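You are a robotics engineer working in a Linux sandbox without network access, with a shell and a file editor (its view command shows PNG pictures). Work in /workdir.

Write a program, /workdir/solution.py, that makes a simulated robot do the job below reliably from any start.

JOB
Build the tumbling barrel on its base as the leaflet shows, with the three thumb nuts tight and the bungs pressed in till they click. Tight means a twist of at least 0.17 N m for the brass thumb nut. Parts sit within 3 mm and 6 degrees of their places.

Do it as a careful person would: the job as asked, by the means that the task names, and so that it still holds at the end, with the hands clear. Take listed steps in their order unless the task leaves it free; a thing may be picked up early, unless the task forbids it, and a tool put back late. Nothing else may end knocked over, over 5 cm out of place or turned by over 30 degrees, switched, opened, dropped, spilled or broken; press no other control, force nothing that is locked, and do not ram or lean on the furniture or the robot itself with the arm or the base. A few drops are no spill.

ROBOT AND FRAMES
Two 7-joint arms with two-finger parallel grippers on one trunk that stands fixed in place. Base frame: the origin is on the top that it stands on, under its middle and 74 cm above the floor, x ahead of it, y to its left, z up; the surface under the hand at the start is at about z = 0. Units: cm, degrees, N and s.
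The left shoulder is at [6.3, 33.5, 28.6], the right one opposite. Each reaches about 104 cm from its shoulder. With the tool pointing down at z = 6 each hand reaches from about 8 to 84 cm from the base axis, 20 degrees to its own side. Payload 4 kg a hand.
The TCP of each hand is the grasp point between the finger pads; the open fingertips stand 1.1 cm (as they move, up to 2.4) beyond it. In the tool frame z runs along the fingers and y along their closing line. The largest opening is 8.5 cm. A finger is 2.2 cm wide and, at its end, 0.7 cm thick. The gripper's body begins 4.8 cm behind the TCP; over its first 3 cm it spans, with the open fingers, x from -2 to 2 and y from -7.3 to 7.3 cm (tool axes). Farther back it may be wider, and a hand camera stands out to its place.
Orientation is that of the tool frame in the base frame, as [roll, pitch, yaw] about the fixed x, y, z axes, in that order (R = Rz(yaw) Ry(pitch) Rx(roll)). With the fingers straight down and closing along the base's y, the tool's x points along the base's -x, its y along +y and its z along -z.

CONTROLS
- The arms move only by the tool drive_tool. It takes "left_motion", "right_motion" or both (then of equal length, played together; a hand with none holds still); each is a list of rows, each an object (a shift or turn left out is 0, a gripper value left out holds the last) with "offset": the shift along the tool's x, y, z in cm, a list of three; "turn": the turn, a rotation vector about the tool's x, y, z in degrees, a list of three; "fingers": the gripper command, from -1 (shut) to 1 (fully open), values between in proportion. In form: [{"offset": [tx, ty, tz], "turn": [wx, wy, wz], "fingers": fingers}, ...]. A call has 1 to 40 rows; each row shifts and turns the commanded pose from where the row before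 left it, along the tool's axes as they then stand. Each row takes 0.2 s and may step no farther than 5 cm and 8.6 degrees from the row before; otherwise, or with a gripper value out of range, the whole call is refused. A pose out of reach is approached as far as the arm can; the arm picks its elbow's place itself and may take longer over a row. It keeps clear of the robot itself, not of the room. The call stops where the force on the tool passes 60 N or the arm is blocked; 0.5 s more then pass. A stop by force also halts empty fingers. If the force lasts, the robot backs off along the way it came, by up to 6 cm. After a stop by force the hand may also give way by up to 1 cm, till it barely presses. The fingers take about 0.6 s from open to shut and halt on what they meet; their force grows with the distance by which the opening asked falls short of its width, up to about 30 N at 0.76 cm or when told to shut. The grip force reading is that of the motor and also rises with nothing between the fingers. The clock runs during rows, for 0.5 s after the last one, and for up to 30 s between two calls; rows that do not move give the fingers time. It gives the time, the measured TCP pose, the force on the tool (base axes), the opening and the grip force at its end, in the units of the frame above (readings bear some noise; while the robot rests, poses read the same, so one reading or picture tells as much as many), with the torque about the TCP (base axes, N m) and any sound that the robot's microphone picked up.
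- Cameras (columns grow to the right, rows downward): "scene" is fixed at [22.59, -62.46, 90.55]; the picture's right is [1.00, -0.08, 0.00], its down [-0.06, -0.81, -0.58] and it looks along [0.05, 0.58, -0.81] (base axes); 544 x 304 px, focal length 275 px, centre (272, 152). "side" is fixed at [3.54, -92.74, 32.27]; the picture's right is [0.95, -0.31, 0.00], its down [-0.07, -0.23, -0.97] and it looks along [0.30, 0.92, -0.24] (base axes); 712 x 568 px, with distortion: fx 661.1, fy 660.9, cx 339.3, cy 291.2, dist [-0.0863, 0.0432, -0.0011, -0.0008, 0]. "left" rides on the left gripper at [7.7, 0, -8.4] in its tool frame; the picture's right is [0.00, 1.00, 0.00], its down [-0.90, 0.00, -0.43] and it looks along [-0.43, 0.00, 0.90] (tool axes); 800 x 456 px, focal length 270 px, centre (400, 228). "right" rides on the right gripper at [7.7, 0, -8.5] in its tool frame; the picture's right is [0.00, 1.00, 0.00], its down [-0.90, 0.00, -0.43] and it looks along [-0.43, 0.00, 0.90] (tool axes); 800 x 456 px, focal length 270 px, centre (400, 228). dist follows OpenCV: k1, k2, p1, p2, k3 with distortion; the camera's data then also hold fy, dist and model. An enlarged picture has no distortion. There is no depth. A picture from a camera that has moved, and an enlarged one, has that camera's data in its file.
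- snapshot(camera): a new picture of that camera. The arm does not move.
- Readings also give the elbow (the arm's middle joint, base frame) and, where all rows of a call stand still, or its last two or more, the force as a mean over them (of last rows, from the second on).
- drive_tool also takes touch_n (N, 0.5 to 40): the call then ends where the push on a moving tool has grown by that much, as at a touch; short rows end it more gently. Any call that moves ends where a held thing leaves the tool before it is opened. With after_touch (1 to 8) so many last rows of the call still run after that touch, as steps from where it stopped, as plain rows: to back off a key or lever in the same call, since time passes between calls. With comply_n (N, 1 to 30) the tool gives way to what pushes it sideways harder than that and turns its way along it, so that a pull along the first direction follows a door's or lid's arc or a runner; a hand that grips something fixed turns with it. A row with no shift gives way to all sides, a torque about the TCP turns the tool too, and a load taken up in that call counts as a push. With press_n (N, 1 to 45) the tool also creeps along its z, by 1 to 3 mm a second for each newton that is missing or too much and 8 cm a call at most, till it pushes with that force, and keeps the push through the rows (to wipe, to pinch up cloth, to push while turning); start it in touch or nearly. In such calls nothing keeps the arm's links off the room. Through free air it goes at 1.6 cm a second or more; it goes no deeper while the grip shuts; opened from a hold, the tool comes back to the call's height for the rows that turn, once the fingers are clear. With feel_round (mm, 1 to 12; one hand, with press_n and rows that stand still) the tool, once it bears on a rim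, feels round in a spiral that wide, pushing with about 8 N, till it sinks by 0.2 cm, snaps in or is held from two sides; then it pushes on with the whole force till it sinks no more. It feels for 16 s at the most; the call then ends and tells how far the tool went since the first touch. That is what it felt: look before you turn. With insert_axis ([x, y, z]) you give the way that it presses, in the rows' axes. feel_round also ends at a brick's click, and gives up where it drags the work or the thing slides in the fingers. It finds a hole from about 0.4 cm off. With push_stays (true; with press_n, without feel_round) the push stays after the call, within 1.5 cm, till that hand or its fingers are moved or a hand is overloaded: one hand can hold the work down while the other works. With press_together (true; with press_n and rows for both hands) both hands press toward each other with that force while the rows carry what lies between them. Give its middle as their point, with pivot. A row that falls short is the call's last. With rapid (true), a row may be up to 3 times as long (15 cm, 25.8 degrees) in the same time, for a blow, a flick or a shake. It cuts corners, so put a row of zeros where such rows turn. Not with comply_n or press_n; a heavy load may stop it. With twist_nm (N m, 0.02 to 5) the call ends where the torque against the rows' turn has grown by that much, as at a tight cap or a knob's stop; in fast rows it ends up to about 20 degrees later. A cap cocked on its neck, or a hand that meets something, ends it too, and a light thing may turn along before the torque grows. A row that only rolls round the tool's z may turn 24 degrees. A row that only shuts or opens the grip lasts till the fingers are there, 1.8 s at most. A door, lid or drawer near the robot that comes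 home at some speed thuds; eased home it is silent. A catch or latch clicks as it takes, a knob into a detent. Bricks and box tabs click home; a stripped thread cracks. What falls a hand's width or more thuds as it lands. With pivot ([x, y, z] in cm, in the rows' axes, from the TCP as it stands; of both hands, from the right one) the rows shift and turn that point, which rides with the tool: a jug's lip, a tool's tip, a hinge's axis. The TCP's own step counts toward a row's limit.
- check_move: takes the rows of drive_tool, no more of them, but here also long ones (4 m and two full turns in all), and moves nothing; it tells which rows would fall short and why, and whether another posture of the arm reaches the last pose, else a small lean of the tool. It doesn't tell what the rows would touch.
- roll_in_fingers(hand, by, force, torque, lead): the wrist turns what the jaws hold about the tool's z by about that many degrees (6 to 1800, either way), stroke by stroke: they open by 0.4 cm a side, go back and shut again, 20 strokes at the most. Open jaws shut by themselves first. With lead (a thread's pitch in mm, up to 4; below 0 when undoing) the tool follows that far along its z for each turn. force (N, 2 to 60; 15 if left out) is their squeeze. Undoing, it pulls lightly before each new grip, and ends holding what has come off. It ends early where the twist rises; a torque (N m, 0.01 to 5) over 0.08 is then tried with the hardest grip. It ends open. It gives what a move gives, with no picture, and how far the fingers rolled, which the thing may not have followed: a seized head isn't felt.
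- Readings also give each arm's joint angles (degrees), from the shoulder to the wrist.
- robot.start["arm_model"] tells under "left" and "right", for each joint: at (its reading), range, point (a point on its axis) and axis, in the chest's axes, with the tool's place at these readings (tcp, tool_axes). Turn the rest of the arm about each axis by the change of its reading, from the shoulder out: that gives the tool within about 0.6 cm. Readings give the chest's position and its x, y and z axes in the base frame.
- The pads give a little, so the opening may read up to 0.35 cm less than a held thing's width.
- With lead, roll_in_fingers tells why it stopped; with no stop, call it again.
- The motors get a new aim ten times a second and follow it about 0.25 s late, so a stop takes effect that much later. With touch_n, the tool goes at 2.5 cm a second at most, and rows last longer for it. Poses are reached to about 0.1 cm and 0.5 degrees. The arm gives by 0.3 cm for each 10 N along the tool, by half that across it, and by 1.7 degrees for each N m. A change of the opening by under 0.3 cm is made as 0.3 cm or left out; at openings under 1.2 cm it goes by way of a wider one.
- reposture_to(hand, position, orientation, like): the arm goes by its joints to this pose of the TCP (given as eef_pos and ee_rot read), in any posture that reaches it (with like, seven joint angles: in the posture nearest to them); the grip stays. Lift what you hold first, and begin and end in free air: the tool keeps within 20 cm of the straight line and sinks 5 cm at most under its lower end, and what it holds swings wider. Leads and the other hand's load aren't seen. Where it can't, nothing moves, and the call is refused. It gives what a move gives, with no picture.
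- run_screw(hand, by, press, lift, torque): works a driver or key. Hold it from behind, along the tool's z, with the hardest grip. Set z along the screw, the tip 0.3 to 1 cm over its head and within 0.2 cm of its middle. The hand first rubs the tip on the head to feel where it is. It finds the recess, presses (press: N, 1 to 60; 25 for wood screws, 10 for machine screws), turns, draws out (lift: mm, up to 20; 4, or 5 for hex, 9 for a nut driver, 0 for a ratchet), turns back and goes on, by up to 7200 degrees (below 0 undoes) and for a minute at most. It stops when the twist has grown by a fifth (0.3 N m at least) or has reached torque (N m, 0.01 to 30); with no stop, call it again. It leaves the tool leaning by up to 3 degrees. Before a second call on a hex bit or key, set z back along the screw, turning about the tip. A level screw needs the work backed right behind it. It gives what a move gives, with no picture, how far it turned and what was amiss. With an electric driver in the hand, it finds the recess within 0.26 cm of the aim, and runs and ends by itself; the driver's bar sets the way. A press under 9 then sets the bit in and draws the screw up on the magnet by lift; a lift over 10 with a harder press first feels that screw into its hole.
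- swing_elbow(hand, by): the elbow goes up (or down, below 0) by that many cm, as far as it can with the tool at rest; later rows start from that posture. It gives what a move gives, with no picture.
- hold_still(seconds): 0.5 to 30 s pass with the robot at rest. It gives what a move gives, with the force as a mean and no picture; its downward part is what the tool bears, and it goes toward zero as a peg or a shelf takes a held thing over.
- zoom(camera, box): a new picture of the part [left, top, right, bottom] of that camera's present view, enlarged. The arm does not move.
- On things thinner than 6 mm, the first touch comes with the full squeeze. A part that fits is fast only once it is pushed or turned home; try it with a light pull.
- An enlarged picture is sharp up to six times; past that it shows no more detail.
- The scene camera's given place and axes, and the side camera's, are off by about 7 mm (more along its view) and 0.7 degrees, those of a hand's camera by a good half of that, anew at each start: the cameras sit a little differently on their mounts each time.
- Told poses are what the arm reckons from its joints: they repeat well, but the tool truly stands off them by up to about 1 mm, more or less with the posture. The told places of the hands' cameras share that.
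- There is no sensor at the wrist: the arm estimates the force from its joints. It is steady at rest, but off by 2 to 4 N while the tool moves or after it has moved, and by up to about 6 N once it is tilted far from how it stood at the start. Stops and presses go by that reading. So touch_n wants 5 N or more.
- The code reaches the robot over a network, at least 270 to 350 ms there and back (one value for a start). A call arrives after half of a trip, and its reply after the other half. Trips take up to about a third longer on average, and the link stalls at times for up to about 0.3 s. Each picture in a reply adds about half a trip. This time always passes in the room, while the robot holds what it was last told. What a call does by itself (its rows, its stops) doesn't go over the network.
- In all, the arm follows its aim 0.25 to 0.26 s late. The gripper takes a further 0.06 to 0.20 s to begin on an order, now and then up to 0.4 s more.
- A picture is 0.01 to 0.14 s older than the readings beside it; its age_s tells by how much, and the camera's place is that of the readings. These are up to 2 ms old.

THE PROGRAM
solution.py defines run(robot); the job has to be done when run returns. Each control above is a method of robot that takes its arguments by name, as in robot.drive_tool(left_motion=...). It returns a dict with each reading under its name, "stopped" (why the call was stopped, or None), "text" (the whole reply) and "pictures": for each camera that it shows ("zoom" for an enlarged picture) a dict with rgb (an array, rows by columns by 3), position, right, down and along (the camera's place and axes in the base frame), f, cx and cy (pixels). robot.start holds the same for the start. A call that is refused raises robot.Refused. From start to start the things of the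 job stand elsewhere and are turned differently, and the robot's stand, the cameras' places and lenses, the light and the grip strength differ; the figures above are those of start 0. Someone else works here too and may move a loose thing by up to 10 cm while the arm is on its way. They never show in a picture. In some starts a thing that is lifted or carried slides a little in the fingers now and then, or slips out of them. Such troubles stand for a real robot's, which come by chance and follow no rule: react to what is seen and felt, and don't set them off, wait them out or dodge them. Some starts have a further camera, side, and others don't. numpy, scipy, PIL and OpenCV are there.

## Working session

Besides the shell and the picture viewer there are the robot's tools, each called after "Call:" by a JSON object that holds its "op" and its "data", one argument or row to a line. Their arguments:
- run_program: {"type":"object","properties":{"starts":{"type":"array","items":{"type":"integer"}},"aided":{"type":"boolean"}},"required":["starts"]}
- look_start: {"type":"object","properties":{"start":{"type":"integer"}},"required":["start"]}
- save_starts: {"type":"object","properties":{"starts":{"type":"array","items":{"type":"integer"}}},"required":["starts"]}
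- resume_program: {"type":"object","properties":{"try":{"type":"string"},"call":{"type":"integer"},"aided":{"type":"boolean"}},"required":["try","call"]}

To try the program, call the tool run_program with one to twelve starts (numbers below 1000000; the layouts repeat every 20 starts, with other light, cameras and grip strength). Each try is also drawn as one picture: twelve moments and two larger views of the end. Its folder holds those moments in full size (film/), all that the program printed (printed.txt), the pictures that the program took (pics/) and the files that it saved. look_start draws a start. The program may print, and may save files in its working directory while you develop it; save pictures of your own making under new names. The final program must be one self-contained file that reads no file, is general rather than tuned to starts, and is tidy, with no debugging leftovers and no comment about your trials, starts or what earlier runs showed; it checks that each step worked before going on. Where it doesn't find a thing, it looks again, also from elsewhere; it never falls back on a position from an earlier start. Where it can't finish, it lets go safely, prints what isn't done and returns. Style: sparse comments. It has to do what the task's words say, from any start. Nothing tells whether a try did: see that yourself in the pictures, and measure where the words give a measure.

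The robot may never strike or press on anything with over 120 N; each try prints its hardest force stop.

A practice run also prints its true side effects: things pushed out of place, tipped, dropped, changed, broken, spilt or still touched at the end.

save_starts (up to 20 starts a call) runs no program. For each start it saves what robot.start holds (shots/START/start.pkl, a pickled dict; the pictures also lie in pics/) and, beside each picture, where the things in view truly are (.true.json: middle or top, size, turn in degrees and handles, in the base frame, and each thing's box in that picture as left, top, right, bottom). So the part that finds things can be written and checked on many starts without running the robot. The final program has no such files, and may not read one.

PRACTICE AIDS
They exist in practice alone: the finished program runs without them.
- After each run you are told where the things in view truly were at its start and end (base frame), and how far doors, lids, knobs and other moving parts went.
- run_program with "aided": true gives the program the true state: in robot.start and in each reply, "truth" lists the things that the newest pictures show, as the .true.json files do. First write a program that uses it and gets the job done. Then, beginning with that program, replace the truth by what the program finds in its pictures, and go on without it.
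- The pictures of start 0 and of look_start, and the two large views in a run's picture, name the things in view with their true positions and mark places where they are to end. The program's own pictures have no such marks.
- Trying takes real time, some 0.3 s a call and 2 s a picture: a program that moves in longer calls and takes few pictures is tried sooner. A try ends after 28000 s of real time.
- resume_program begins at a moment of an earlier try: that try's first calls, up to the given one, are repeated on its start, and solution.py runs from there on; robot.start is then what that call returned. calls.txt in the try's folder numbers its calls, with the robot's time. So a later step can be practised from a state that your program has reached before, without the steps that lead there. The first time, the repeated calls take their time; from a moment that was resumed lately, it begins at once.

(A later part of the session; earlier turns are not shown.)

```bash
cd /workdir && cat dev/src/e_job.py
```

```text
# ---------------------------------------------------------------- the job

CARRY = 17.8
PITCHES = (0, 10, -10, 20, -20, 30, -30, 40, -40, 50)
STILL = (0.35, 0.35, 0.03, 0.3, 0.3, 1.5)
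NUDGES = [(0, 0), (0, 0), (0.12, 0), (-0.12, 0), (0, 0.12), (0, -0.12), (0.25, 0), (-0.25, 0)]


class Job:
    def __init__(self, robot):
        self.robot = robot
        self.arms = [Arm(robot, 'right'), Arm(robot, 'left')]
        self.arm, self.able = self.arms[0], []
        self.fixed = [Thing(COLUMN, raised(shift(*arm.shoulder), 0)) for arm in self.arms]
        self.built, self.loose = [], []

    @property
    def things(self):
        return self.fixed + self.built + self.loose

    # ------------------------------------------------------------ moving

    def clearance(self, points, skip=None):
        return min(thing.distance(points) for thing in self.things if thing is not skip)

    def cost(self, arm, T, opening, part=None, lift=0.0, least=0.05):
        """How awkward and how tight it is to bring the hand down to T from lift above it."""
        strain = max(arm.strain(T), arm.strain(shift(z=lift) @ T))
        if strain == np.inf:
            return strain
        points = apply(T, hand_points(opening))
        clear = self.clearance(points, part)
        if clear < least or points[:, 2].min() < 0.02 or part and part.distance(points) < 0.03:
            return np.inf
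        return strain + 2 * max(0, 1.2 - clear)

    def move(self, T, opening=None):
        """Takes the hand to T by the lowest clear way; with a load, it stays above T at the height of the way."""
        arm = self.arm
        points = hand_points(max(arm.opening, opening or 0))
        load = apply(arm.load.T, arm.load.kind.edges[::3, :3]) if arm.load else points[:0]
        for room, height, bulge in product((1.8, 0.7, 0.1), np.arange(min(arm.aim[2, 3], T[2, 3]), 48, 2), (0, -7, 7, -14)):
            way = arm.way(T, height, bulge)
            if all(arm.strain(P) < np.inf for P in way[1:]):
                path = np.array([np.r_[apply(P, points), apply(P, load) - 1.2 * UP] for P in way])
                path = np.linspace(path[:-1], path[1:], 3).reshape(-1, 3)
                if path[:, 2].min() > room and all(thing.distance(path) > room for thing in self.things):
                    return arm.go(*way, way[-1] if arm.load else T, opening=opening)
        raise Setback('there is no clear way')

    def rise(self):
        """Straight up and out of the work; there the arm may untwist."""
        arm = self.arm
        arm.drive([shift(z=2) @ arm.aim], step=1)
        arm.drive([raised(arm.aim, max(arm.aim[2, 3], 21))])
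        if arm.twisted() and not arm.load:
            arm.drive([raised(arm.aim, max(arm.aim[2, 3], 27))])
            arm.reposture()

    def park(self):
        self.move(self.arm.home)
        if self.arm.twisted():
            self.arm.reposture()

    def use(self, arm):
        if arm is not self.arm:
            self.park()
            self.arm = arm

    # ------------------------------------------------------------ finding things

    def survey(self):
        for self.arm in self.arms:
            self.arm.go(raised(self.arm.aim, max(self.arm.aim[2, 3], 32)))
        self.park()
        views = []
        for arm in self.arms:
            self.use(arm)
            for azimuth in np.array([-35, 0, 40]) * np.sign(arm.shoulder[1]):
                self.move(shift(*(arm.shoulder + 40 * unit(azimuth) + 13 * UP)) @ down(azimuth / 2, 8), 0.0)
                self.rise()
                views.append(arm.picture())
            (base, met), (rack, also) = sweep(BASE_TOPS, views, range(0, 120, 4)), sweep(RACK_TOPS, views, range(0, 360, 3))
            if met > 0.4 and also > 0.2:
                break
        else:
            raise Trouble('the base and the rack are not to be seen')
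        self.base = Thing(BASE, max((base @ rz(angle) for angle in BASE.turns), key=lambda T: T[:, 1] @ rack[:, 1]))
        self.built.append(self.base)
        self.furnish(rack)
        for arm in self.arms:
            if apart(self.base.T, shift(*arm.shoulder)) < 74:
                self.use(arm)
                self.calibrate()
        self.furnish(self.measure_rack())
        foot = placed(self.leaflet.T[:3, 3], self.station)
        self.leaflet.T, _ = best_fit(LEAFLET, [(shift(y=y) @ self.leaflet.T, (2, 3, 0.05, 0.2, 0.5, 5), 0) for y in (-4, 0, 4)], views, [], foot)
        for view in views:
            self.notice(view)

    def furnish(self, rack):
        self.rack, self.station = Thing(RACK, rack), rack @ shift(y=-18)
        self.leaflet = Thing(LEAFLET, self.station @ shift(15.5, 1) @ rx(90))
        self.fixed[2:] = [self.rack, self.leaflet, Thing(FITTINGS, self.station)]
        self.loose = [Thing(kind, rack @ T) for kind, T in STOCK]

    def calibrate(self):
        arm, views = self.arm, []
        radial = self.base.T[:3, 3] - arm.shoulder
        azimuth, radius = heading(radial), norm(radial[:2])
        above = shift(*(self.base.T[:3, 3] + 22 * UP + (np.clip(radius, 33, 60) - radius) * unit(azimuth)))
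        rim = apply(self.base.T, [r * unit(angle) for r in (10.5, 12) for angle in range(0, 360, 10)])
        for wrist, aside in ((90, 6), (0, -9), (0, 9), (-90, -6), (-45, 0), (45, 0)):
            self.move(above @ down(azimuth + wrist) @ shift(y=aside), WIDE)
            views.append(arm.picture(rim))
            if len(views) >= 4:
                shares, miss = calibrate(arm, views, self.base, self.things)
                if sum(share > 0.55 for share in shares) >= 4 and miss < 1.2:
                    arm.wood = np.median(np.concatenate([view.hues_at(rim[view.shows(rim, self.things)]) for view in views]), 0)
                    return self.able.append(arm)

    def measure_rack(self):
        views, stocked = [], Thing(STOCKED, self.rack.T)
        for view in self.look_round(apply(self.rack.T, [0, 7, 11]), stocked.corners(), 14):
            views.append(view)
            if len(views) > 1:
                T, share = fit(stocked, views, (2, 2, 0.05, 0.1, 0.1, 4), pivot=stocked.T @ shift(y=7))
                if share > 0.45:
                    return T
        raise Trouble('the rack is not to be made out')

    def look_round(self, point, frame, distance):
        """Views of a point from ever new sides, the easiest first; frame is what they are to show."""
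        stands, sides = [], []
        for arm, yaw, pitch, more in product(self.able, range(0, 360, 30), (0, -20, 20, -40, 40), (0, 7, 14)):
            T = shift(*point) @ down(yaw, pitch) @ shift(z=-distance - more)
            stands.append((arm.strain(T) + abs(pitch) / 12 + more / 4 + 5 * (arm is not self.arm), arm, T))
        for cost, arm, T in sorted(stands, key=lambda stand: stand[0]):
            eye = (T @ MOUNT)[:3, 3]
            side = (eye - point) / norm(eye - point)
            if (cost < np.inf and all(side @ other < 0.9 for other in sides) and self.cost(arm, T, WIDE, least=2) < np.inf
                    and not any(thing.hides(eye, np.array([point]))[0] for thing in self.things if thing.distance([point]) > 0)):
                sides.append(side)
                self.use(arm)
                self.move(T, WIDE)
                yield arm.picture(frame)

    def sightings(self, kind, view):
        """Where patches of a kind's colour and size lie on the bench."""
        others, points = [thing for thing in self.things if thing in self.built or not thing.kind.hues], []
        for pixel, area in view.patches(kind):
            point = view.cast(pixel, kind.height / 2 + 0.2)
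            seen, on_bench = apply(inverse(view.camera), point), apply(inverse(self.station), point)[:2]
            area *= seen[2] ** 3 / norm(seen) / view.f ** 2 / (np.pi * kind.radius ** 2)
            if 0.35 < area < 1.8 and np.all((on_bench > BENCH[0]) & (on_bench < BENCH[1])) and view.shows(point[None], others)[0]:
                points.append(point)
        return points

    def notice(self, view, known=None):
        """Brings the list of the coloured parts up to date."""
        for kind in (PLATE, NUT, BUNG):
            points = self.sightings(kind, view)
            for part in [part for part in self.loose if part.kind is kind and part is not known]:
                others = [thing for thing in self.things if thing is not part and thing.kind is not kind]
                if all(norm(point - part.at()) > kind.radius for point in points) and view.shows(part.corners()[::9], others).all():
                    self.loose.remove(part)
            for point in points:
                if all(norm(part.at() - point) > 1.6 * kind.radius for part in self.loose if part.kind is kind):
                    self.loose.append(Thing(kind, shift(*point[:2])))

    def search(self, kind):
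        for x, y in sorted(product((-20, 5, 25), (-42, -18, 6, 30)), key=lambda spot: norm(np.subtract(spot, (5, -30)))):
            for view in islice(self.look_round(apply(self.station, [x, y, 1]), None, 28), 2):
                self.notice(view)
                if any(part.kind is kind for part in self.loose):
                    return
        raise Trouble(f'no {kind.name} is to be found')

    def examine(self, part):
        """Finds how a loose part lies from two close views."""
        kind, views = part.kind, []
        self.loose.remove(part)
        around = part.at() + (kind.radius + 2.5) * np.r_[np.eye(3), -np.eye(3)] * [1, 1, 0.3]
        for view in islice(self.look_round(part.at(), around, 8 + kind.radius), 3):
            views.append(view)
            points = [point for view in views for point in self.sightings(kind, view) if norm(point - part.at()) < 1.5 * kind.radius + 1]
            if points and len(views) > 1:
                T, share = best_fit(kind, self.guesses(kind, np.mean(points, 0)), views, self.things)
                if share > 0.55:
                    part.T = T
                    self.loose.append(part)
                    return self.notice(self.arm.picture(), part)
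        self.notice(self.arm.picture())
        raise Setback(f'the {kind.name} is not where it was')

    def guesses(self, kind, point):
        if kind is PLATE:
            return [(shift(*point[:2]) @ rz(yaw), (1.5, 1.5, 0.05, 0.3, 0.3, 12), 0) for yaw in range(0, 120, 20)]
        return ([(shift(*point[:2], z), (0.6, 0.6, 0.03, 0.3, 0.3, 0.1), z / 20) for z in (0, 0.4)]
                + [(shift(*point[:2], 0.25), (0.7, 0.7, 0.25, 20, 20, 0.1), 0.05)])

    # ------------------------------------------------------------ taking parts

    def plan(self, part, goals, pitches, carry=CARRY):
        """The easiest way to bring an upright part to one of the goals: the arm, its pose on the part, the goal."""
        kind, best, plan = part.kind, np.inf, None
        for pitch, arm, yaw in product(pitches, self.able, kind.yaws):
            cost, G = abs(pitch) / 5 + 3.5 * (arm is not self.arm), kind.grasp(yaw, pitch)
            if cost < best:
                pick, a = min((self.cost(arm, part.T @ rz(a) @ G, kind.width + 1.5, part, carry), a) for a in kind.turns)
                for goal, b in product(goals, kind.turns if cost + pick < best else ()):
                    T = goal @ rz(b) @ G
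                    total = cost + pick + (kind is NUT) * abs(arm.polar(T)[3] - 80) / 20
                    if total < best and (total := total + self.cost(arm, T, kind.width + 0.6, part, carry - goal[2, 3])) < best:
                        best, plan = total, (arm, rz(a) @ G, goal @ rz(b - a))
        return plan

    def take(self, part, arm, G, width):
        """Grips a part with the hand at the pose G on it, and lifts it a little."""
        self.use(arm)
        tips = (part.T @ G @ shift(z=TIP))[2, 3]
        self.move(shift(z=part.corners()[:, 2].max() + 2.5 - tips) @ part.T @ G, min(width + 1.5, WIDE))
        for _ in range(4):
            view = arm.picture(part.corners())
            T, share = fit(part, [view], STILL, self.things, placed(part.T[:3, 3], np.eye(4)))
            if share < 0.5:
                part.doubted = True
                raise Setback(f'the {part.kind.name} has moved')
            part.T = T
            miss = inverse(view.tool) @ T @ G
            if norm(miss[:3, 3]) < 0.12:
                break
            if not arm.step(T @ G, view, touch_n=10):
                part.doubted = True
                raise Setback('the fingers met something')
        arm.grip(0.0)
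        part.doubted = True
        if abs(arm.opening - width) > 0.25:
            arm.grip(min(width + 1.5, WIDE))
            raise Setback('the grip failed')
        self.loose.remove(part)
        arm.load = Thing(part.kind, shift(x=miss[0, 3], z=miss[2, 3]) @ inverse(G))
        arm.go(shift(z=2.5) @ arm.aim, step=0.8)

    def fetch(self, kind, place):
        """Takes a part so that it can go to its place; returns the place, turned as suits the hand."""
        pitches = (0,) if kind in (NUT, BUNG) else PITCHES[:7]
        for _ in range(4):
            if not any(part.kind is kind for part in self.loose):
                self.search(kind)
            for part in [part for part in self.loose if part.kind is kind]:
                if part not in self.loose:
                    continue
                if part.doubted or kind.hues:
                    self.examine(part)
                plan = lean(part.T) < 4 and self.plan(part, [self.base.T @ place], pitches)
                if plan:
                    self.take(part, *plan[:2], kind.width)
                    return inverse(self.base.T) @ plan[2]
                spots = (spot for spot in self.spots(part) if self.plan(Thing(kind, spot), [self.base.T @ place], pitches[:1]))
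                if self.restage(part, list(islice(spots, 6))):
                    break
        raise Trouble(f'no {kind.name} is within reach')

    def spots(self, part):
        """Free places on the bench, the handiest first."""
        kind, found = part.kind, []
        for x, y in product(range(-28, 30, 4), range(-50, 40, 4)):
            T = self.station @ shift(x, y)
            area = apply(T, [r * unit(angle) for r in (0, 2, kind.radius + 2.5) for angle in range(0, 360, 30)])
            strain = min(arm.strain(T @ kind.grasp(heading(T[:3, 3] - arm.shoulder), 0)) + 3 * (arm is not self.arm) for arm in self.able)
            if strain < np.inf and self.clearance(area, part) > 2:
                found.append((strain + apart(T, part.T) / 15, T))
        return [T for _, T in sorted(found, key=lambda spot: spot[0])]

    def restage(self, part, spots):
        """Stands a part on one of the spots, to be taken anew."""
        plan = self.plan(part, spots, PITCHES, 6)
        if plan:
            arm, G, goal = plan
            self.take(part, arm, G, part.kind.width)
            self.set_down(goal)
        return plan

    def set_down(self, goal):
        arm = self.arm
        self.move(shift(z=3) @ goal @ inverse(arm.load.T))
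        view = arm.picture(apply(arm.T, arm.load.corners()))
        self.fit_load(view)
        arm.step(shift(z=-0.3) @ goal @ inverse(arm.load.T), view, touch_n=6)
        part = self.let_go()
        part.doubted = True
        self.loose.append(part)
        self.rise()

    def let_go(self):
        arm = self.arm
        part, arm.load = Thing(arm.load.kind, arm.T @ arm.load.T), None
        arm.grip(min(arm.opening + 0.7, WIDE))
        return part

    # ------------------------------------------------------------ mounting parts

    def fit_load(self, view):
        """Finds how the part lies in the fingers: as before, or slid down."""
        load = self.arm.load
        T, pivot = view.tool @ load.T, placed(apply(view.tool, UP), rz(heading(view.tool[:3, 1]) - 90))
        guesses = [(T, (0.1, 0.06, 0.12, 0.3, 0.7, 0.3), 0), (shift(z=-1.2) @ T, (0.15, 0.06, 1.3, 0.3, 1.5, 0.3), 0.04),
                   (shift(z=-0.6) @ T, (0.5, 0.1, 1.3, 0.5, 6, 0.5), 0.1)]
        T, share = best_fit(load.kind, guesses, [view], self.things, pivot)
        if share > 0.4:
            load.T = inverse(view.tool) @ T

    def follow_base(self, view, others=()):
        """Keeps track of the base, which stands loose, by itself or by the plate on it."""
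        anchor = next((part for part in self.built if part.kind is PLATE), self.base)
        guesses = [(anchor.T, (0.25, 0.25, 0.02, 0.05, 0.05, 0.6), 0), (anchor.T, (1.5, 1.5, 0.02, 0.05, 0.05, 8), 0.1)]
        T, share = best_fit(anchor.kind, guesses, [view], [*(thing for thing in self.things if thing is not anchor), *others])
        if share > 0.45:
            change = raised(shift(*T[:3, 3]) @ rz(heading(T[:, 0])), anchor.T[2, 3]) @ inverse(anchor.T)
            for part in self.built:
                part.T = change @ part.T
        return share

    def watch(self, place):
        """Looks at the held part and its place. Returns the view and the pose that the part is to reach."""
        arm, kind = self.arm, self.arm.load.kind
        around = apply(self.base.T @ place, [5 * unit(angle) for angle in range(0, 360, 45)])
        view = arm.picture(np.r_[apply(arm.T, arm.load.corners()), around])
        self.fit_load(view)
        held = [Thing(kind, view.tool @ arm.load.T)]
        if kind is not PLATE:
            self.follow_base(view, held)
        goal = self.base.T @ place
        if kind in (TUBE, NUT):
            rod = Thing(ROD, raised(goal, 0))
            T, share = fit(rod, [view], (0.15, 0.15, 0.01, 0.01, 0.01, 0.1), held + self.built[1:])
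            if share > 0.5:
                goal = shift(*(T[:2, 3] - rod.T[:2, 3])) @ goal
        return view, goal

    def insert(self, place):
        arm, kind = self.arm, self.arm.load.kind
        goal = self.base.T @ place
        aside = shift(*(0.8 * (kind in (VANE, STAVE)) * unit(heading(goal[:3, 3] - self.base.T[:3, 3]))))
        self.move(aside @ shift(z=kind.entry + 3) @ goal @ inverse(arm.load.T))
        view, goal = self.watch(place)
        if (view.tool @ arm.load.T)[2, 3] > goal[2, 3] + kind.entry + 6:
            arm.step(aside @ shift(z=kind.entry + 3) @ goal @ inverse(arm.load.T), view, touch_n=10)
            view, goal = self.watch(place)
        seat = {NUT: self.screw_on, BUNG: self.press_in}.get(kind, self.slide_in)
        for nudge in NUDGES:
            for _ in range(3):
                free = arm.step(shift(z=kind.entry + 0.6) @ goal @ inverse(arm.load.T), view, touch_n=10)
                view, goal = self.watch(place)
                if free and abs((view.tool @ arm.load.T)[2, 3] - goal[2, 3] - kind.entry - 0.6) < 0.4:
                    break
            if seat(place, view, shift(*(arm.T[:3, :2] @ nudge)[:2]) @ goal):
                return
            view, goal = self.watch(place)
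        raise Setback(f'the {kind.name} does not go in')

    def slide_in(self, place, view, goal):
        arm = self.arm
        for force in (10, 22):
            arm.step(shift(z=-0.15) @ goal @ inverse(arm.load.T), view, touch_n=force)
            view, goal = self.watch(place)
            short = (view.tool @ arm.load.T)[2, 3] - goal[2, 3]
            if short < 0.2:
                return self.let_go()
            if short > arm.load.kind.entry - 0.3:
                break
        return None

    def screw_on(self, place, view, goal):
        arm = self.arm
        arm.step(goal @ inverse(arm.load.T), view, touch_n=6)
        start, arm.load = shift(*goal[:3, 3]) @ down(heading(arm.aim[:, 0])), None
        for angle in (300, 900, 900, 900, 900):
            if arm.roll(angle):
                return True
            arm.go(*arm.way(raised(start, arm.T[2, 3]), 0))
        raise Setback('the nut does not get tight')

    def press_in(self, place, view, goal):
        arm = self.arm
        arm.step(goal @ inverse(arm.load.T), view, touch_n=6)
        for force in (22, 32):
            arm.drive([arm.aim] * 8, press_n=force)
            arm.aim = raised(arm.aim, arm.T[2, 3])
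            if 'snap' in arm.reply.get('heard', ''):
                return self.let_go()
        return None

    def check(self, kind, place):
        """Looks at a part that was let go at its place."""
        arm, part = self.arm, Thing(kind, self.base.T @ place)
        arm.drive([shift(z=2) @ arm.aim], step=1)
        arm.drive([shift(z=kind.height - kind.tip) @ arm.aim], step=3)
        view = arm.picture(np.r_[part.corners(), apply(part.T, [5 * unit(angle) for angle in range(0, 360, 45)])])
        if kind is not PLATE:
            self.follow_base(view, [part])
        goal = part.T = self.base.T @ place
        tilt = 2 if kind.height > 5 else 0.5
        part.T, share = best_fit(kind, [(goal, (0.15, 0.15, 0.05, tilt / 4, tilt / 4, 0.7), 0),
                                        (shift(z=0.5) @ goal, (0.3, 0.3, 0.8, 2 * tilt, 2 * tilt, 2), 0.06)], [view], self.things)
        self.rise()
        if share < 0.45 or norm(part.at() - Thing(kind, goal).at()) > 0.3:
            part.doubted = True
            self.loose.append(part)
            raise Setback(f'the {kind.name} does not sit in its place')
        self.built.append(part)
        if kind is PLATE:
            self.base.T = raised(part.T @ inverse(place), 0)

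    def mount(self, kind, place):
        for _ in range(8):
            try:
                if not self.arm.load:
                    place = self.fetch(kind, place)
                self.insert(place)
                return self.check(kind, place)
            except Setback as setback:
                print(f'{kind.name}: {setback}')
                if self.arm.load and self.arm.opening < kind.width / 2:
                    self.arm.load = None
                self.rise()
        raise Trouble(f'a {kind.name} could not be mounted')

    def build(self):
        self.survey()
        for kind, places in STEPS:
            for place in places:
                self.mount(kind, place)


def run(robot):
    job = Job(robot)
    try:
        job.build()
        print('The barrel is built.')
    except (Trouble, Setback) as trouble:
        print(f'Not done: {trouble}.')
    job.park()
```

```bash
cd /workdir && cat dev/dbg.py dev/data.py mk.sh
```

```text
import pickle as _pk, time as _time, traceback as _tb
np.set_printoptions(suppress=True, precision=2, linewidth=250)
_TRUTH, _CALLS, _TAG, _JOB = [None], [0], [''], [None]
def _wrap(robot):
    for name in ('drive_tool', 'reposture_to', 'roll_in_fingers', 'snapshot', 'zoom', 'hold_still'):
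        def make(f, name):
            def g(**kw):
                r = f(**kw)
                _CALLS[0] += 1
                if 'truth' in r: _TRUTH[0] = r['truth']
                if 'clock' in r and name not in ('snapshot', 'zoom'):
                    h = kw.get('hand') or ('left' if 'left_motion' in kw else 'right')
                    extra = [l[:110] for l in r['text'].split('\n') if not l.startswith(('left_', 'right_', 'chest', 'clock', 'left joints', 'right joints', 'truth', 'head pan', 'stops so far'))]
                    opts = {k: v for k, v in kw.items() if k not in ('left_motion', 'right_motion', 'hand', 'position', 'orientation', 'like')}
                    _log('  #%d %.0f %s %s' % (_CALLS[0], r['clock'], h[0], name[:5]), len(kw.get(h + '_motion', [])), opts or '', np.array(r[h + '_eef_pos']), np.array(r[h + '_ee_rot']), 'F', np.array(r[h + '_ft_force']), 'op', r[h + '_opening'], 'q', np.round(r[h + '_joint angles']).astype(int), extra or '')
                return r
            return g
        setattr(robot, name, make(getattr(robot, name), name))
def _log(*a):
    with open('log.txt', 'a') as f: print(*a, file=f)
def _dump(name, d):
    with open(name, 'ab') as f: _pk.dump(d, f)
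_vi = View.__init__
def _vinit(self, arm, picture):
    _vi(self, arm, picture)
    d = {k: v for k, v in picture.items() if k != 'rgb'}
    job = _JOB[0]
    d.update(png=cv2.imencode('.jpg', np.asarray(picture['rgb'])[:, :, ::-1], [cv2.IMWRITE_JPEG_QUALITY, 96, cv2.IMWRITE_JPEG_SAMPLING_FACTOR, cv2.IMWRITE_JPEG_SAMPLING_FACTOR_444])[1],
             hand=arm.name, opening=arm.opening, tag=_TAG[0], truth=_TRUTH[0], call=_CALLS[0], error=arm.error, T=arm.T, wood=arm.wood,
             world={k: [(t.kind.name, t.T) for t in getattr(job, k)] for k in ('fixed', 'built', 'loose')} if job else None)
    self.call = _CALLS[0]
    _dump('views.pkl', d)
View.__init__ = _vinit
def _pose(T): return '%s yaw %.1f lean %.1f' % (T[:3, 3], heading(T[:, 0]), lean(T))
def _true(kind, T):
    if not _TRUTH[0]: return ''
    c = apply(T, [0, 0, kind.height / 2])
    t = min((t for t in _TRUTH[0] if kind.name in t['name']), key=lambda t: norm(np.array(t['centre']) - c), default=None)
    return 'ERR %s tilt %s' % (c - t['centre'], t['tilt']) if t and norm(np.array(t['centre']) - c) < 4 else ''
_fit, _best, _depth = fit, best_fit, [0]
def fit(thing, views, spread, others=(), pivot=None):
    T, share = _fit(thing, views, spread, others, pivot)
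    _dump('fits.pkl', dict(calls=[v.call for v in views], kind=thing.kind.name, T0=thing.T, spread=spread, T=T, share=share, pivot=pivot, tag=_TAG[0], errors=[v.arm.error for v in views],
                           others=[(o.kind.name, o.T) for o in others if o is not thing]))
    if _depth[0]: _SH.append(share)
    elif _TAG[0] != 'calibrate': _log('    fit', [v.call for v in views], _TAG[0], thing.kind.name, '%.2f' % share, _pose(T), 'moved', T[:3, 3] - thing.T[:3, 3], _true(thing.kind, T))
    return T, share
_SH = []
def best_fit(kind, guesses, views, others, pivot=None):
    _depth[0] += 1; _SH.clear()
    T, share = _best(kind, guesses, views, others, pivot)
    _depth[0] -= 1
    _log('    best', [v.call for v in views], _TAG[0], kind.name, '%.2f' % share, np.array(_SH[:8]), _pose(T), 'moved', T[:3, 3] - guesses[0][0][:3, 3], _true(kind, T))
    return T, share
def _trace(name):
    f = getattr(Job, name)
    def g(self, *a, **k):
        old, _TAG[0], _JOB[0] = _TAG[0], name, self
        show = lambda x: x.name if isinstance(x, (Kind, Arm)) else x.kind.name + ' ' + _pose(x.T) if isinstance(x, Thing) else _pose(x) if isinstance(x, np.ndarray) and x.shape == (4, 4) else ''
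        if name not in ('watch',): _log('>' if name != 'mount' else '=====', name, *map(show, a), 'cpu %.0f' % _time.process_time())
        try:
            r = f(self, *a, **k)
            if name == 'calibrate': _log('  error', self.arm.error[:3, 3], rotation(self.arm.error), 'base', _pose(self.base.T), self.arm.wood, [a.name for a in self.able])
            if name == 'survey': _log('  loose', [(t.kind.name, t.T[:2, 3].round(1).tolist()) for t in self.loose[13:]])
            if name == 'watch': _log('  watch off', (r[0].tool @ self.arm.load.T)[:3, 3] - r[1][:3, 3], 'rot', rotation(r[0].tool @ self.arm.load.T @ inverse(r[1])))
            return r
        except (Setback, Trouble) as e:
            _log('!!!', name, type(e).__name__, e); raise
        finally:
            _TAG[0] = old
    setattr(Job, name, g)
for _n in ('survey', 'calibrate', 'measure_rack', 'search', 'examine', 'take', 'restage', 'set_down', 'watch', 'insert', 'slide_in', 'screw_on', 'press_in', 'check', 'mount', 'inspect', 'recover', 'right'):
    if hasattr(Job, _n): _trace(_n)
_run = run
def run(robot):
    _wrap(robot)
    try:
        _run(robot)
    finally:
        if _TRUTH[0]: _log('ALL', [(t['name'][-5:], t['centre'], t['tilt']) for t in _TRUTH[0]])
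import pickle,glob,sys,numpy as np,cv2
sys.path.insert(0,'/workdir')
np.set_printoptions(suppress=True,precision=2,linewidth=200)
def recs(run):
    out=[]
    with open(glob.glob('/workdir/runs/'+run)[0]+'/views.pkl','rb') as f:
        while True:
            try: d=pickle.load(f)
            except EOFError: break
            d['rgb']=cv2.imdecode(d['png'],1)[:,:,::-1].copy(); out.append(d)
    return out
def module(*names):
    import types
    src=''.join(open(f).read() for f in sorted(glob.glob('/workdir/dev/src/*.py')))
    open('/workdir/tmp/_mod.py','w').write(src)
    m=types.ModuleType('m'); exec(compile(src,'/workdir/tmp/_mod.py','exec'),m.__dict__); return m
class Rb: pass
def arms(S,n=0):
    r=Rb(); r.start=pickle.load(open(f'/workdir/shots/{n%20}/start.pkl','rb'))
    return {h:S.Arm(r,h) for h in ('left','right')}
def view(S,A,d):
    a=A[d['hand']]; a.opening=d['opening']; v=S.View(a,d); v.rec=d; return v
def grid(ims,cols,out,scale=1):
    ims=[cv2.resize(np.clip(i,0,255).astype(np.uint8),None,fx=scale,fy=scale,interpolation=cv2.INTER_AREA if scale<1 else cv2.INTER_CUBIC) for i in ims]
    h=max(i.shape[0] for i in ims); w=max(i.shape[1] for i in ims)
    M=np.zeros(((len(ims)+cols-1)//cols*h,cols*w,3),np.uint8)
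    for k,i in enumerate(ims): M[k//cols*h:k//cols*h+i.shape[0],k%cols*w:k%cols*w+i.shape[1]]=i if i.ndim==3 else i[...,None]
    cv2.imwrite('/workdir/tmp/'+out,M[:,:,::-1])
LAY={0:(0,0),1:(5,-30),2:(0,-65),3:(0,-10),4:(0,-25),5:(5,0),6:(5,-10),7:(5,-20),8:(0,-10),9:(0,-25),10:(5,-5),11:(5,0),12:(5,-10),13:(5,10),14:(5,-20),15:(5,-10),16:(-5,-10),17:(5,-10),18:(0,-25),19:(5,-10)}
def trueB(n): return np.array([31.5+LAY[n%20][0],LAY[n%20][1],0.])
def draw(v,things,others=(),col=(0,255,0),im=None):
    im=np.clip(v.rgb,0,255).astype(np.uint8).copy() if im is None else im
    for t in things:
        p,d=v.outline(t,[o for o in others if o is not t])
        for x,y in v.project(p@t.T[:3,:3].T+t.T[:3,3]): cv2.circle(im,(int(x*16),int(y*16)),20,col,-1,cv2.LINE_AA,4)
    return im
def kinds(S): return {k.name:k for k in vars(S).values() if isinstance(k,S.Kind)}
def things(S,l):
    K=kinds(S); return [S.Thing(K[n],T) for n,T in l]
def job_at(S,n,rec):
    r=Rb(); r.start=pickle.load(open(f'/workdir/shots/{n%20}/start.pkl','rb')); J=S.Job(r)
    for k in ('fixed','built','loose'): setattr(J,k,things(S,rec['world'][k]))
    J.base=J.built[0]; J.rack=J.fixed[2]; J.station=J.rack.T@S.shift(y=-18); J.arm=next(a for a in J.arms if a.name==rec['hand'])
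    J.able=[a for a in J.arms if S.apart(J.base.T,S.shift(*a.shoulder))<74]
    J.arm.T=J.arm.aim=rec['T']; J.arm.error=rec['error']; J.arm.wood=rec['wood']; J.arm.opening=rec['opening']; J.arm.q=J.arm.joints(rec['T'])
    return J
def fits(run):
    out=[]
    with open(glob.glob('/workdir/runs/'+run)[0]+'/fits.pkl','rb') as f:
        while True:
            try: out.append(pickle.load(f))
            except EOFError: return out
#!/bin/bash
cd /workdir
cat dev/src/*.py "$@" > solution.py && python3 -m py_compile solution.py && wc -l solution.py
```

```bash
cd /workdir && cat dev/mock.py
```

```text
"""Offline stand-in for the robot: exact kinematics, flat-shaded pictures, crude contact. For logic checks only."""
import sys, os, pickle, glob, json, time, types, numpy as np, cv2
sys.path.insert(0, '/workdir/dev')
from data import LAY, trueB
from scipy.spatial.transform import Rotation
def load(*extra):
    src = ''.join(open(f).read() for f in sorted(glob.glob('/workdir/dev/src/*.py')) + list(extra))
    path = '/workdir/tmp/_mock%d.py' % os.getpid(); open(path, 'w').write(src)
    m = types.ModuleType('m'); exec(compile(src, path, 'exec'), m.__dict__); return m
COL = dict(axle=(170, 170, 175), vane=(45, 70, 140), stave=(190, 140, 90), tube=(160, 160, 165), plate=(80, 125, 85), nut=(170, 130, 25), bung=(235, 105, 35),
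           base=(25, 25, 25), rack=(105, 115, 125), leaflet=(215, 205, 190), fittings=(110, 120, 130), column=(200, 200, 200), finger=(35, 35, 35))
class Mock:
    class Refused(Exception): pass
    def __init__(self, S, n, loose):
        self.S, self.start = S, pickle.load(open(f'/workdir/shots/{n % 20}/start.pkl', 'rb'))
        self.A = {h: S.Arm(self, h) for h in ('left', 'right')}
        self.T = {h: a.T for h, a in self.A.items()}; self.op = dict(left=8.52, right=8.52); self.held = dict(left=None, right=None)
        self.q = {h: a.q for h, a in self.A.items()}
        B = S.shift(*trueB(n)); self.base = S.Thing(S.BASE, B); K = B @ S.shift(0, 18)
        self.fixed = [self.base, S.Thing(S.RACK, K), S.Thing(S.LEAFLET, pickle.load(open('/workdir/dev/leaflet.pkl', 'rb'))[n % 20]), S.Thing(S.FITTINGS, B)]
        self.parts = [S.Thing(k, K @ T) for k, T in S.STOCK] + [S.Thing(k, B @ S.shift(x, y, .4 * (8 < x < 13.7 and -39 < y < -11.5)) @ S.rz(17 * x)) for k, x, y in loose]
        self.clock, self.rolled, self.hook, self.rng = 0, 0, None, np.random.default_rng(n)
        self.err = {h: S.shift(*self.rng.normal(0, .2, 3)) @ S.turn(self.rng.normal(0, .3, 3)) for h in self.A}
        self.worst = []
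    def reply(self, **more):
        r = dict(clock=self.clock, stopped=None, text='')
        for h, T in self.T.items():
            q = self.A[h].joints(T); self.q[h] = self.q[h] if q is None else q
            r.update({h + '_eef_pos': T[:3, 3].tolist(), h + '_ee_rot': Rotation.from_matrix(T[:3, :3]).as_euler('xyz', degrees=True).tolist(), h + '_joint angles': self.q[h].tolist(),
                      h + '_opening': self.op[h], h + '_ft_force': [0, 0, 0]})
        r['truth'] = [dict(name=p.kind.name, centre=p.at().round(2).tolist(), tilt=round(self.S.lean(p.T))) for p in self.parts]
        r.update(more); return r
    def floor(self, p):
        S = self.S; l = S.apply(S.inverse(self.base.T), p.T[:3, 3])
        for k, places in S.STEPS:
            for P in places:
                if k is p.kind and S.norm(P[:2, 3] - l[:2]) < .5: return P[2, 3] + (.55 if k is S.NUT else .3 if k is S.BUNG and not getattr(p, 'snapped', 0) else 0)
        return 0
    def drive_tool(self, left_motion=None, right_motion=None, touch_n=None, press_n=None):
        S = self.S; h = 'left' if left_motion else 'right'; rows = left_motion or right_motion
        assert 1 <= len(rows) <= 40
        for row in rows:
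            assert S.norm(row['offset']) <= 5 and S.norm(row['turn']) <= 8.6
            self.clock += .2
            T = self.T[h] @ S.shift(*row['offset']) @ S.turn(row['turn'])
            if self.A[h].joints(T) is None or self.A[h].joints(T)[3] > 147: return self.reply(text='out of reach')
            p = self.held[h]
            if p:
                P = T @ S.inverse(self.T[h]) @ p.T; low = S.apply(P, p.kind.corners)[:, 2].min() - self.floor(S.Thing(p.kind, P))
                if press_n: p.snapped = 1; p.T = S.raised(p.T, 10.9); return self.reply(heard='snap')
                if low < -.04 and P[2, 3] < p.T[2, 3] - 1e-6:
                    up = S.shift(z=-low); self.T[h], p.T = up @ T, up @ P
                    return self.reply(stopped='touch', text='as far along as the tool got')
                p.T = P
                if self.hook and self.hook(self, h, p):
                    self.T[h] = T; self.held[h] = None; self.op[h] = 0; return self.reply(stopped='the held thing left the tool', heard='thud')
            self.T[h] = T
            pts = S.apply(T, S.hand_points(self.op[h]))
            for t in self.fixed + self.parts:
                if t is not p and t.kind is not S.NUT and t.distance(pts) < -.05: self.worst.append((round(self.clock), t.kind.name, round(t.distance(pts), 2)))
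            if 'fingers' in row:
                want = (row['fingers'] + 1) * 4.26; self.held[h] = None
                if want < self.op[h]:
                    for t in self.parts:
                        line = S.apply(T, [[x, y, z] for x in (-.8, -.4, 0, .4, .8) for z in (.5, 1.2, 1.8, 2.2) for y in np.arange(-self.op[h] / 2, self.op[h] / 2, .02)])
                        loc = S.apply(S.inverse(t.T), line); inside = np.any([s.beyond(loc).max(1) < 0 for s in t.kind.solids], 0)
                        if inside.any():
                            y = S.apply(S.inverse(T), line[inside])[:, 1]
                            if np.ptp(y) > want: want = np.ptp(y); self.held[h] = t; t.T = S.shift(*(-(y.max() + y.min()) / 2 * T[:3, 1])) @ t.T; break
                elif p and self.floor(p) == 0: self.settle(p)
                self.op[h] = float(round(want, 2))
        return self.reply()
    def settle(self, p):
        S = self.S
        if S.lean(p.T) < (3 if p.kind.height > 5 else 60): p.T = S.shift(*p.T[:2, 3]) @ S.rz(S.heading(p.T[:, 0]))
        p.T = S.shift(z=-p.corners()[:, 2].min()) @ p.T
    def reposture_to(self, hand, **k): return self.reply()
    def roll_in_fingers(self, hand, by, **k):
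        S = self.S; p = self.held[hand] or self.nut; self.nut = p; self.held[hand] = None; self.op[hand] = 3.7; self.clock += by / 14
        drop = min(by / 3600, p.T[2, 3] - 11.6); p.T = S.shift(z=-drop) @ p.T; self.T[hand] = S.shift(z=-drop) @ self.T[hand] @ S.rz(150)
        return self.reply(text='the twist at the wrist rose to the torque asked for' if p.T[2, 3] < 11.601 else '')
    def hold_still(self, seconds): return self.reply()
    def snapshot(self, camera): return self.reply(pictures={camera: self.render(camera, [0, 0, 800, 456])})
    def zoom(self, camera, box): return self.reply(pictures={'zoom': self.render(camera, box)})
    def render(self, h, box):
        S = self.S; told = self.T[h] @ S.MOUNT; C = told @ self.err[h]; k = 800 / (box[2] - box[0]); f = S.FOCAL * k; c = (S.CENTRE - box[:2]) * k
        u, v = np.meshgrid((np.arange(800) + .5 - c[0]) / f, (np.arange(456) + .5 - c[1]) / f); u, v = u.astype(np.float32), v.astype(np.float32)
        im = np.zeros((456, 800, 3), np.float32); inv = np.zeros((456, 800), np.float32); W = S.inverse(C)
        def face(P, col):
            P = S.apply(W, P); n = np.cross(P[1] - P[0], P[2] - P[0]); d = n @ P[0]
            if d >= 0: return
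            Q = []
            for a, b in zip(P, np.roll(P, -1, 0)):
                if a[2] > 1: Q.append(a)
                if (a[2] > 1) != (b[2] > 1): Q.append(a + (b - a) * (1 - a[2]) / (b[2] - a[2]))
            if len(Q) < 3: return
            Q = np.array(Q); px = c - .5 + f * Q[:, :2] / Q[:, 2:]
            x0, y0 = np.clip(px.min(0), 0, [800, 456]).astype(int); x1, y1 = np.clip(px.max(0) + 2, 0, [800, 456]).astype(int)
            if x1 <= x0 or y1 <= y0: return
            X, Y = np.arange(x0, x1, dtype=np.float32)[None], np.arange(y0, y1, dtype=np.float32)[:, None]; m = np.ones((y1 - y0, x1 - x0), bool)
            for a, b in zip(px, np.roll(px, -1, 0)): m &= (b[0] - a[0]) * (Y - a[1]) - (b[1] - a[1]) * (X - a[0]) <= 0
            z = (n[0] * u[y0:y1, x0:x1] + n[1] * v[y0:y1, x0:x1] + n[2]) / d; m &= z > inv[y0:y1, x0:x1]
            inv[y0:y1, x0:x1][m] = z[m]; nw = C[:3, :3] @ n / S.norm(n)
            im[y0:y1, x0:x1][m] = np.array(col) * (.68 + .3 * nw[2] + .17 * nw[0] + .1 * nw[1])
        face(np.array([[-10, -150, 0], [80, -150, 0], [80, 100, 0], [-10, 100, 0.]]), (200, 150, 100))
        for t in self.fixed + self.parts + S.fingers(self.T[h], self.op[h]):
            for i, s in enumerate(t.kind.solids):
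                col = (230, 230, 230) if t.kind is S.BASE and (i == 0 or s.high > 5) else COL[t.kind.name]
                lo, hi = np.split(S.apply(t.T, s.corners), 2)
                if S.norm(lo[0] - lo[1]) < 1e-9: continue
                face(hi, col); face(lo[::-1], col)
                for j in range(len(lo)): face(np.array([lo[j - 1], lo[j], hi[j], hi[j - 1]]), col)
            if t.kind is S.LEAFLET:
                for h0 in (9.8, 18.8): face(S.apply(t.T, [(h0 + d) * S.unit(60) + .01 * S.unit(150) + [0, 0, z] for d, z in ((0, -21), (0, 21), (.15, 21), (.15, -21))]), (60, 60, 60))
            holes = {'plate': [(r, 1.6, d * S.unit(a)) for a in S.THIRDS for r, d in ((.45, 8.5), (1.05, 3.6))], 'nut': [(.4, 1.5, 0)]}.get(t.kind.name, [])
            for r, z, at in holes: face(S.apply(t.T, [at + r * S.unit(a) + [0, 0, z + .005] for a in range(0, 360, 15)]), (30, 30, 30))
        im = cv2.GaussianBlur(im, (0, 0), .7) + self.rng.normal(0, 1.5, im.shape).astype(np.float32)
        return dict(rgb=np.clip(im, 0, 255).astype(np.uint8), position=told[:3, 3].tolist(), right=told[:3, 0].tolist(), down=told[:3, 1].tolist(), along=told[:3, 2].tolist(), f=f, cx=c[0], cy=c[1])
LOOSE = pickle.load(open('/workdir/dev/loose.pkl', 'rb'))
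for n, more in {2: ' b20,-42', 9: ' p-14,-26', 14: ' n6,-28', 16: ' n-12.3,-41.1', 18: ' n12,-28 p-14,-26'}.items(): LOOSE[n] += more
def make(S, n):
    return Mock(S, n, [({'n': S.NUT, 'b': S.BUNG, 'p': S.PLATE}[w[0]], *map(float, w[1:].split(','))) for w in LOOSE.get(n % 20, LOOSE[0]).split()])
def workdir(name):
    d = '/workdir/runs/mock_%s' % name; os.makedirs(d, exist_ok=True); os.chdir(d)
    for f in glob.glob('*'): os.remove(f)
if __name__ == '__main__':
    n = int(sys.argv[1]); workdir(n); S = load('/workdir/dev/dbg.py'); r = make(S, n); t = time.time()
    S.run(r); print(n, 'clock %.0f real %.0f' % (r.clock, time.time() - t), r.worst[:10])
```

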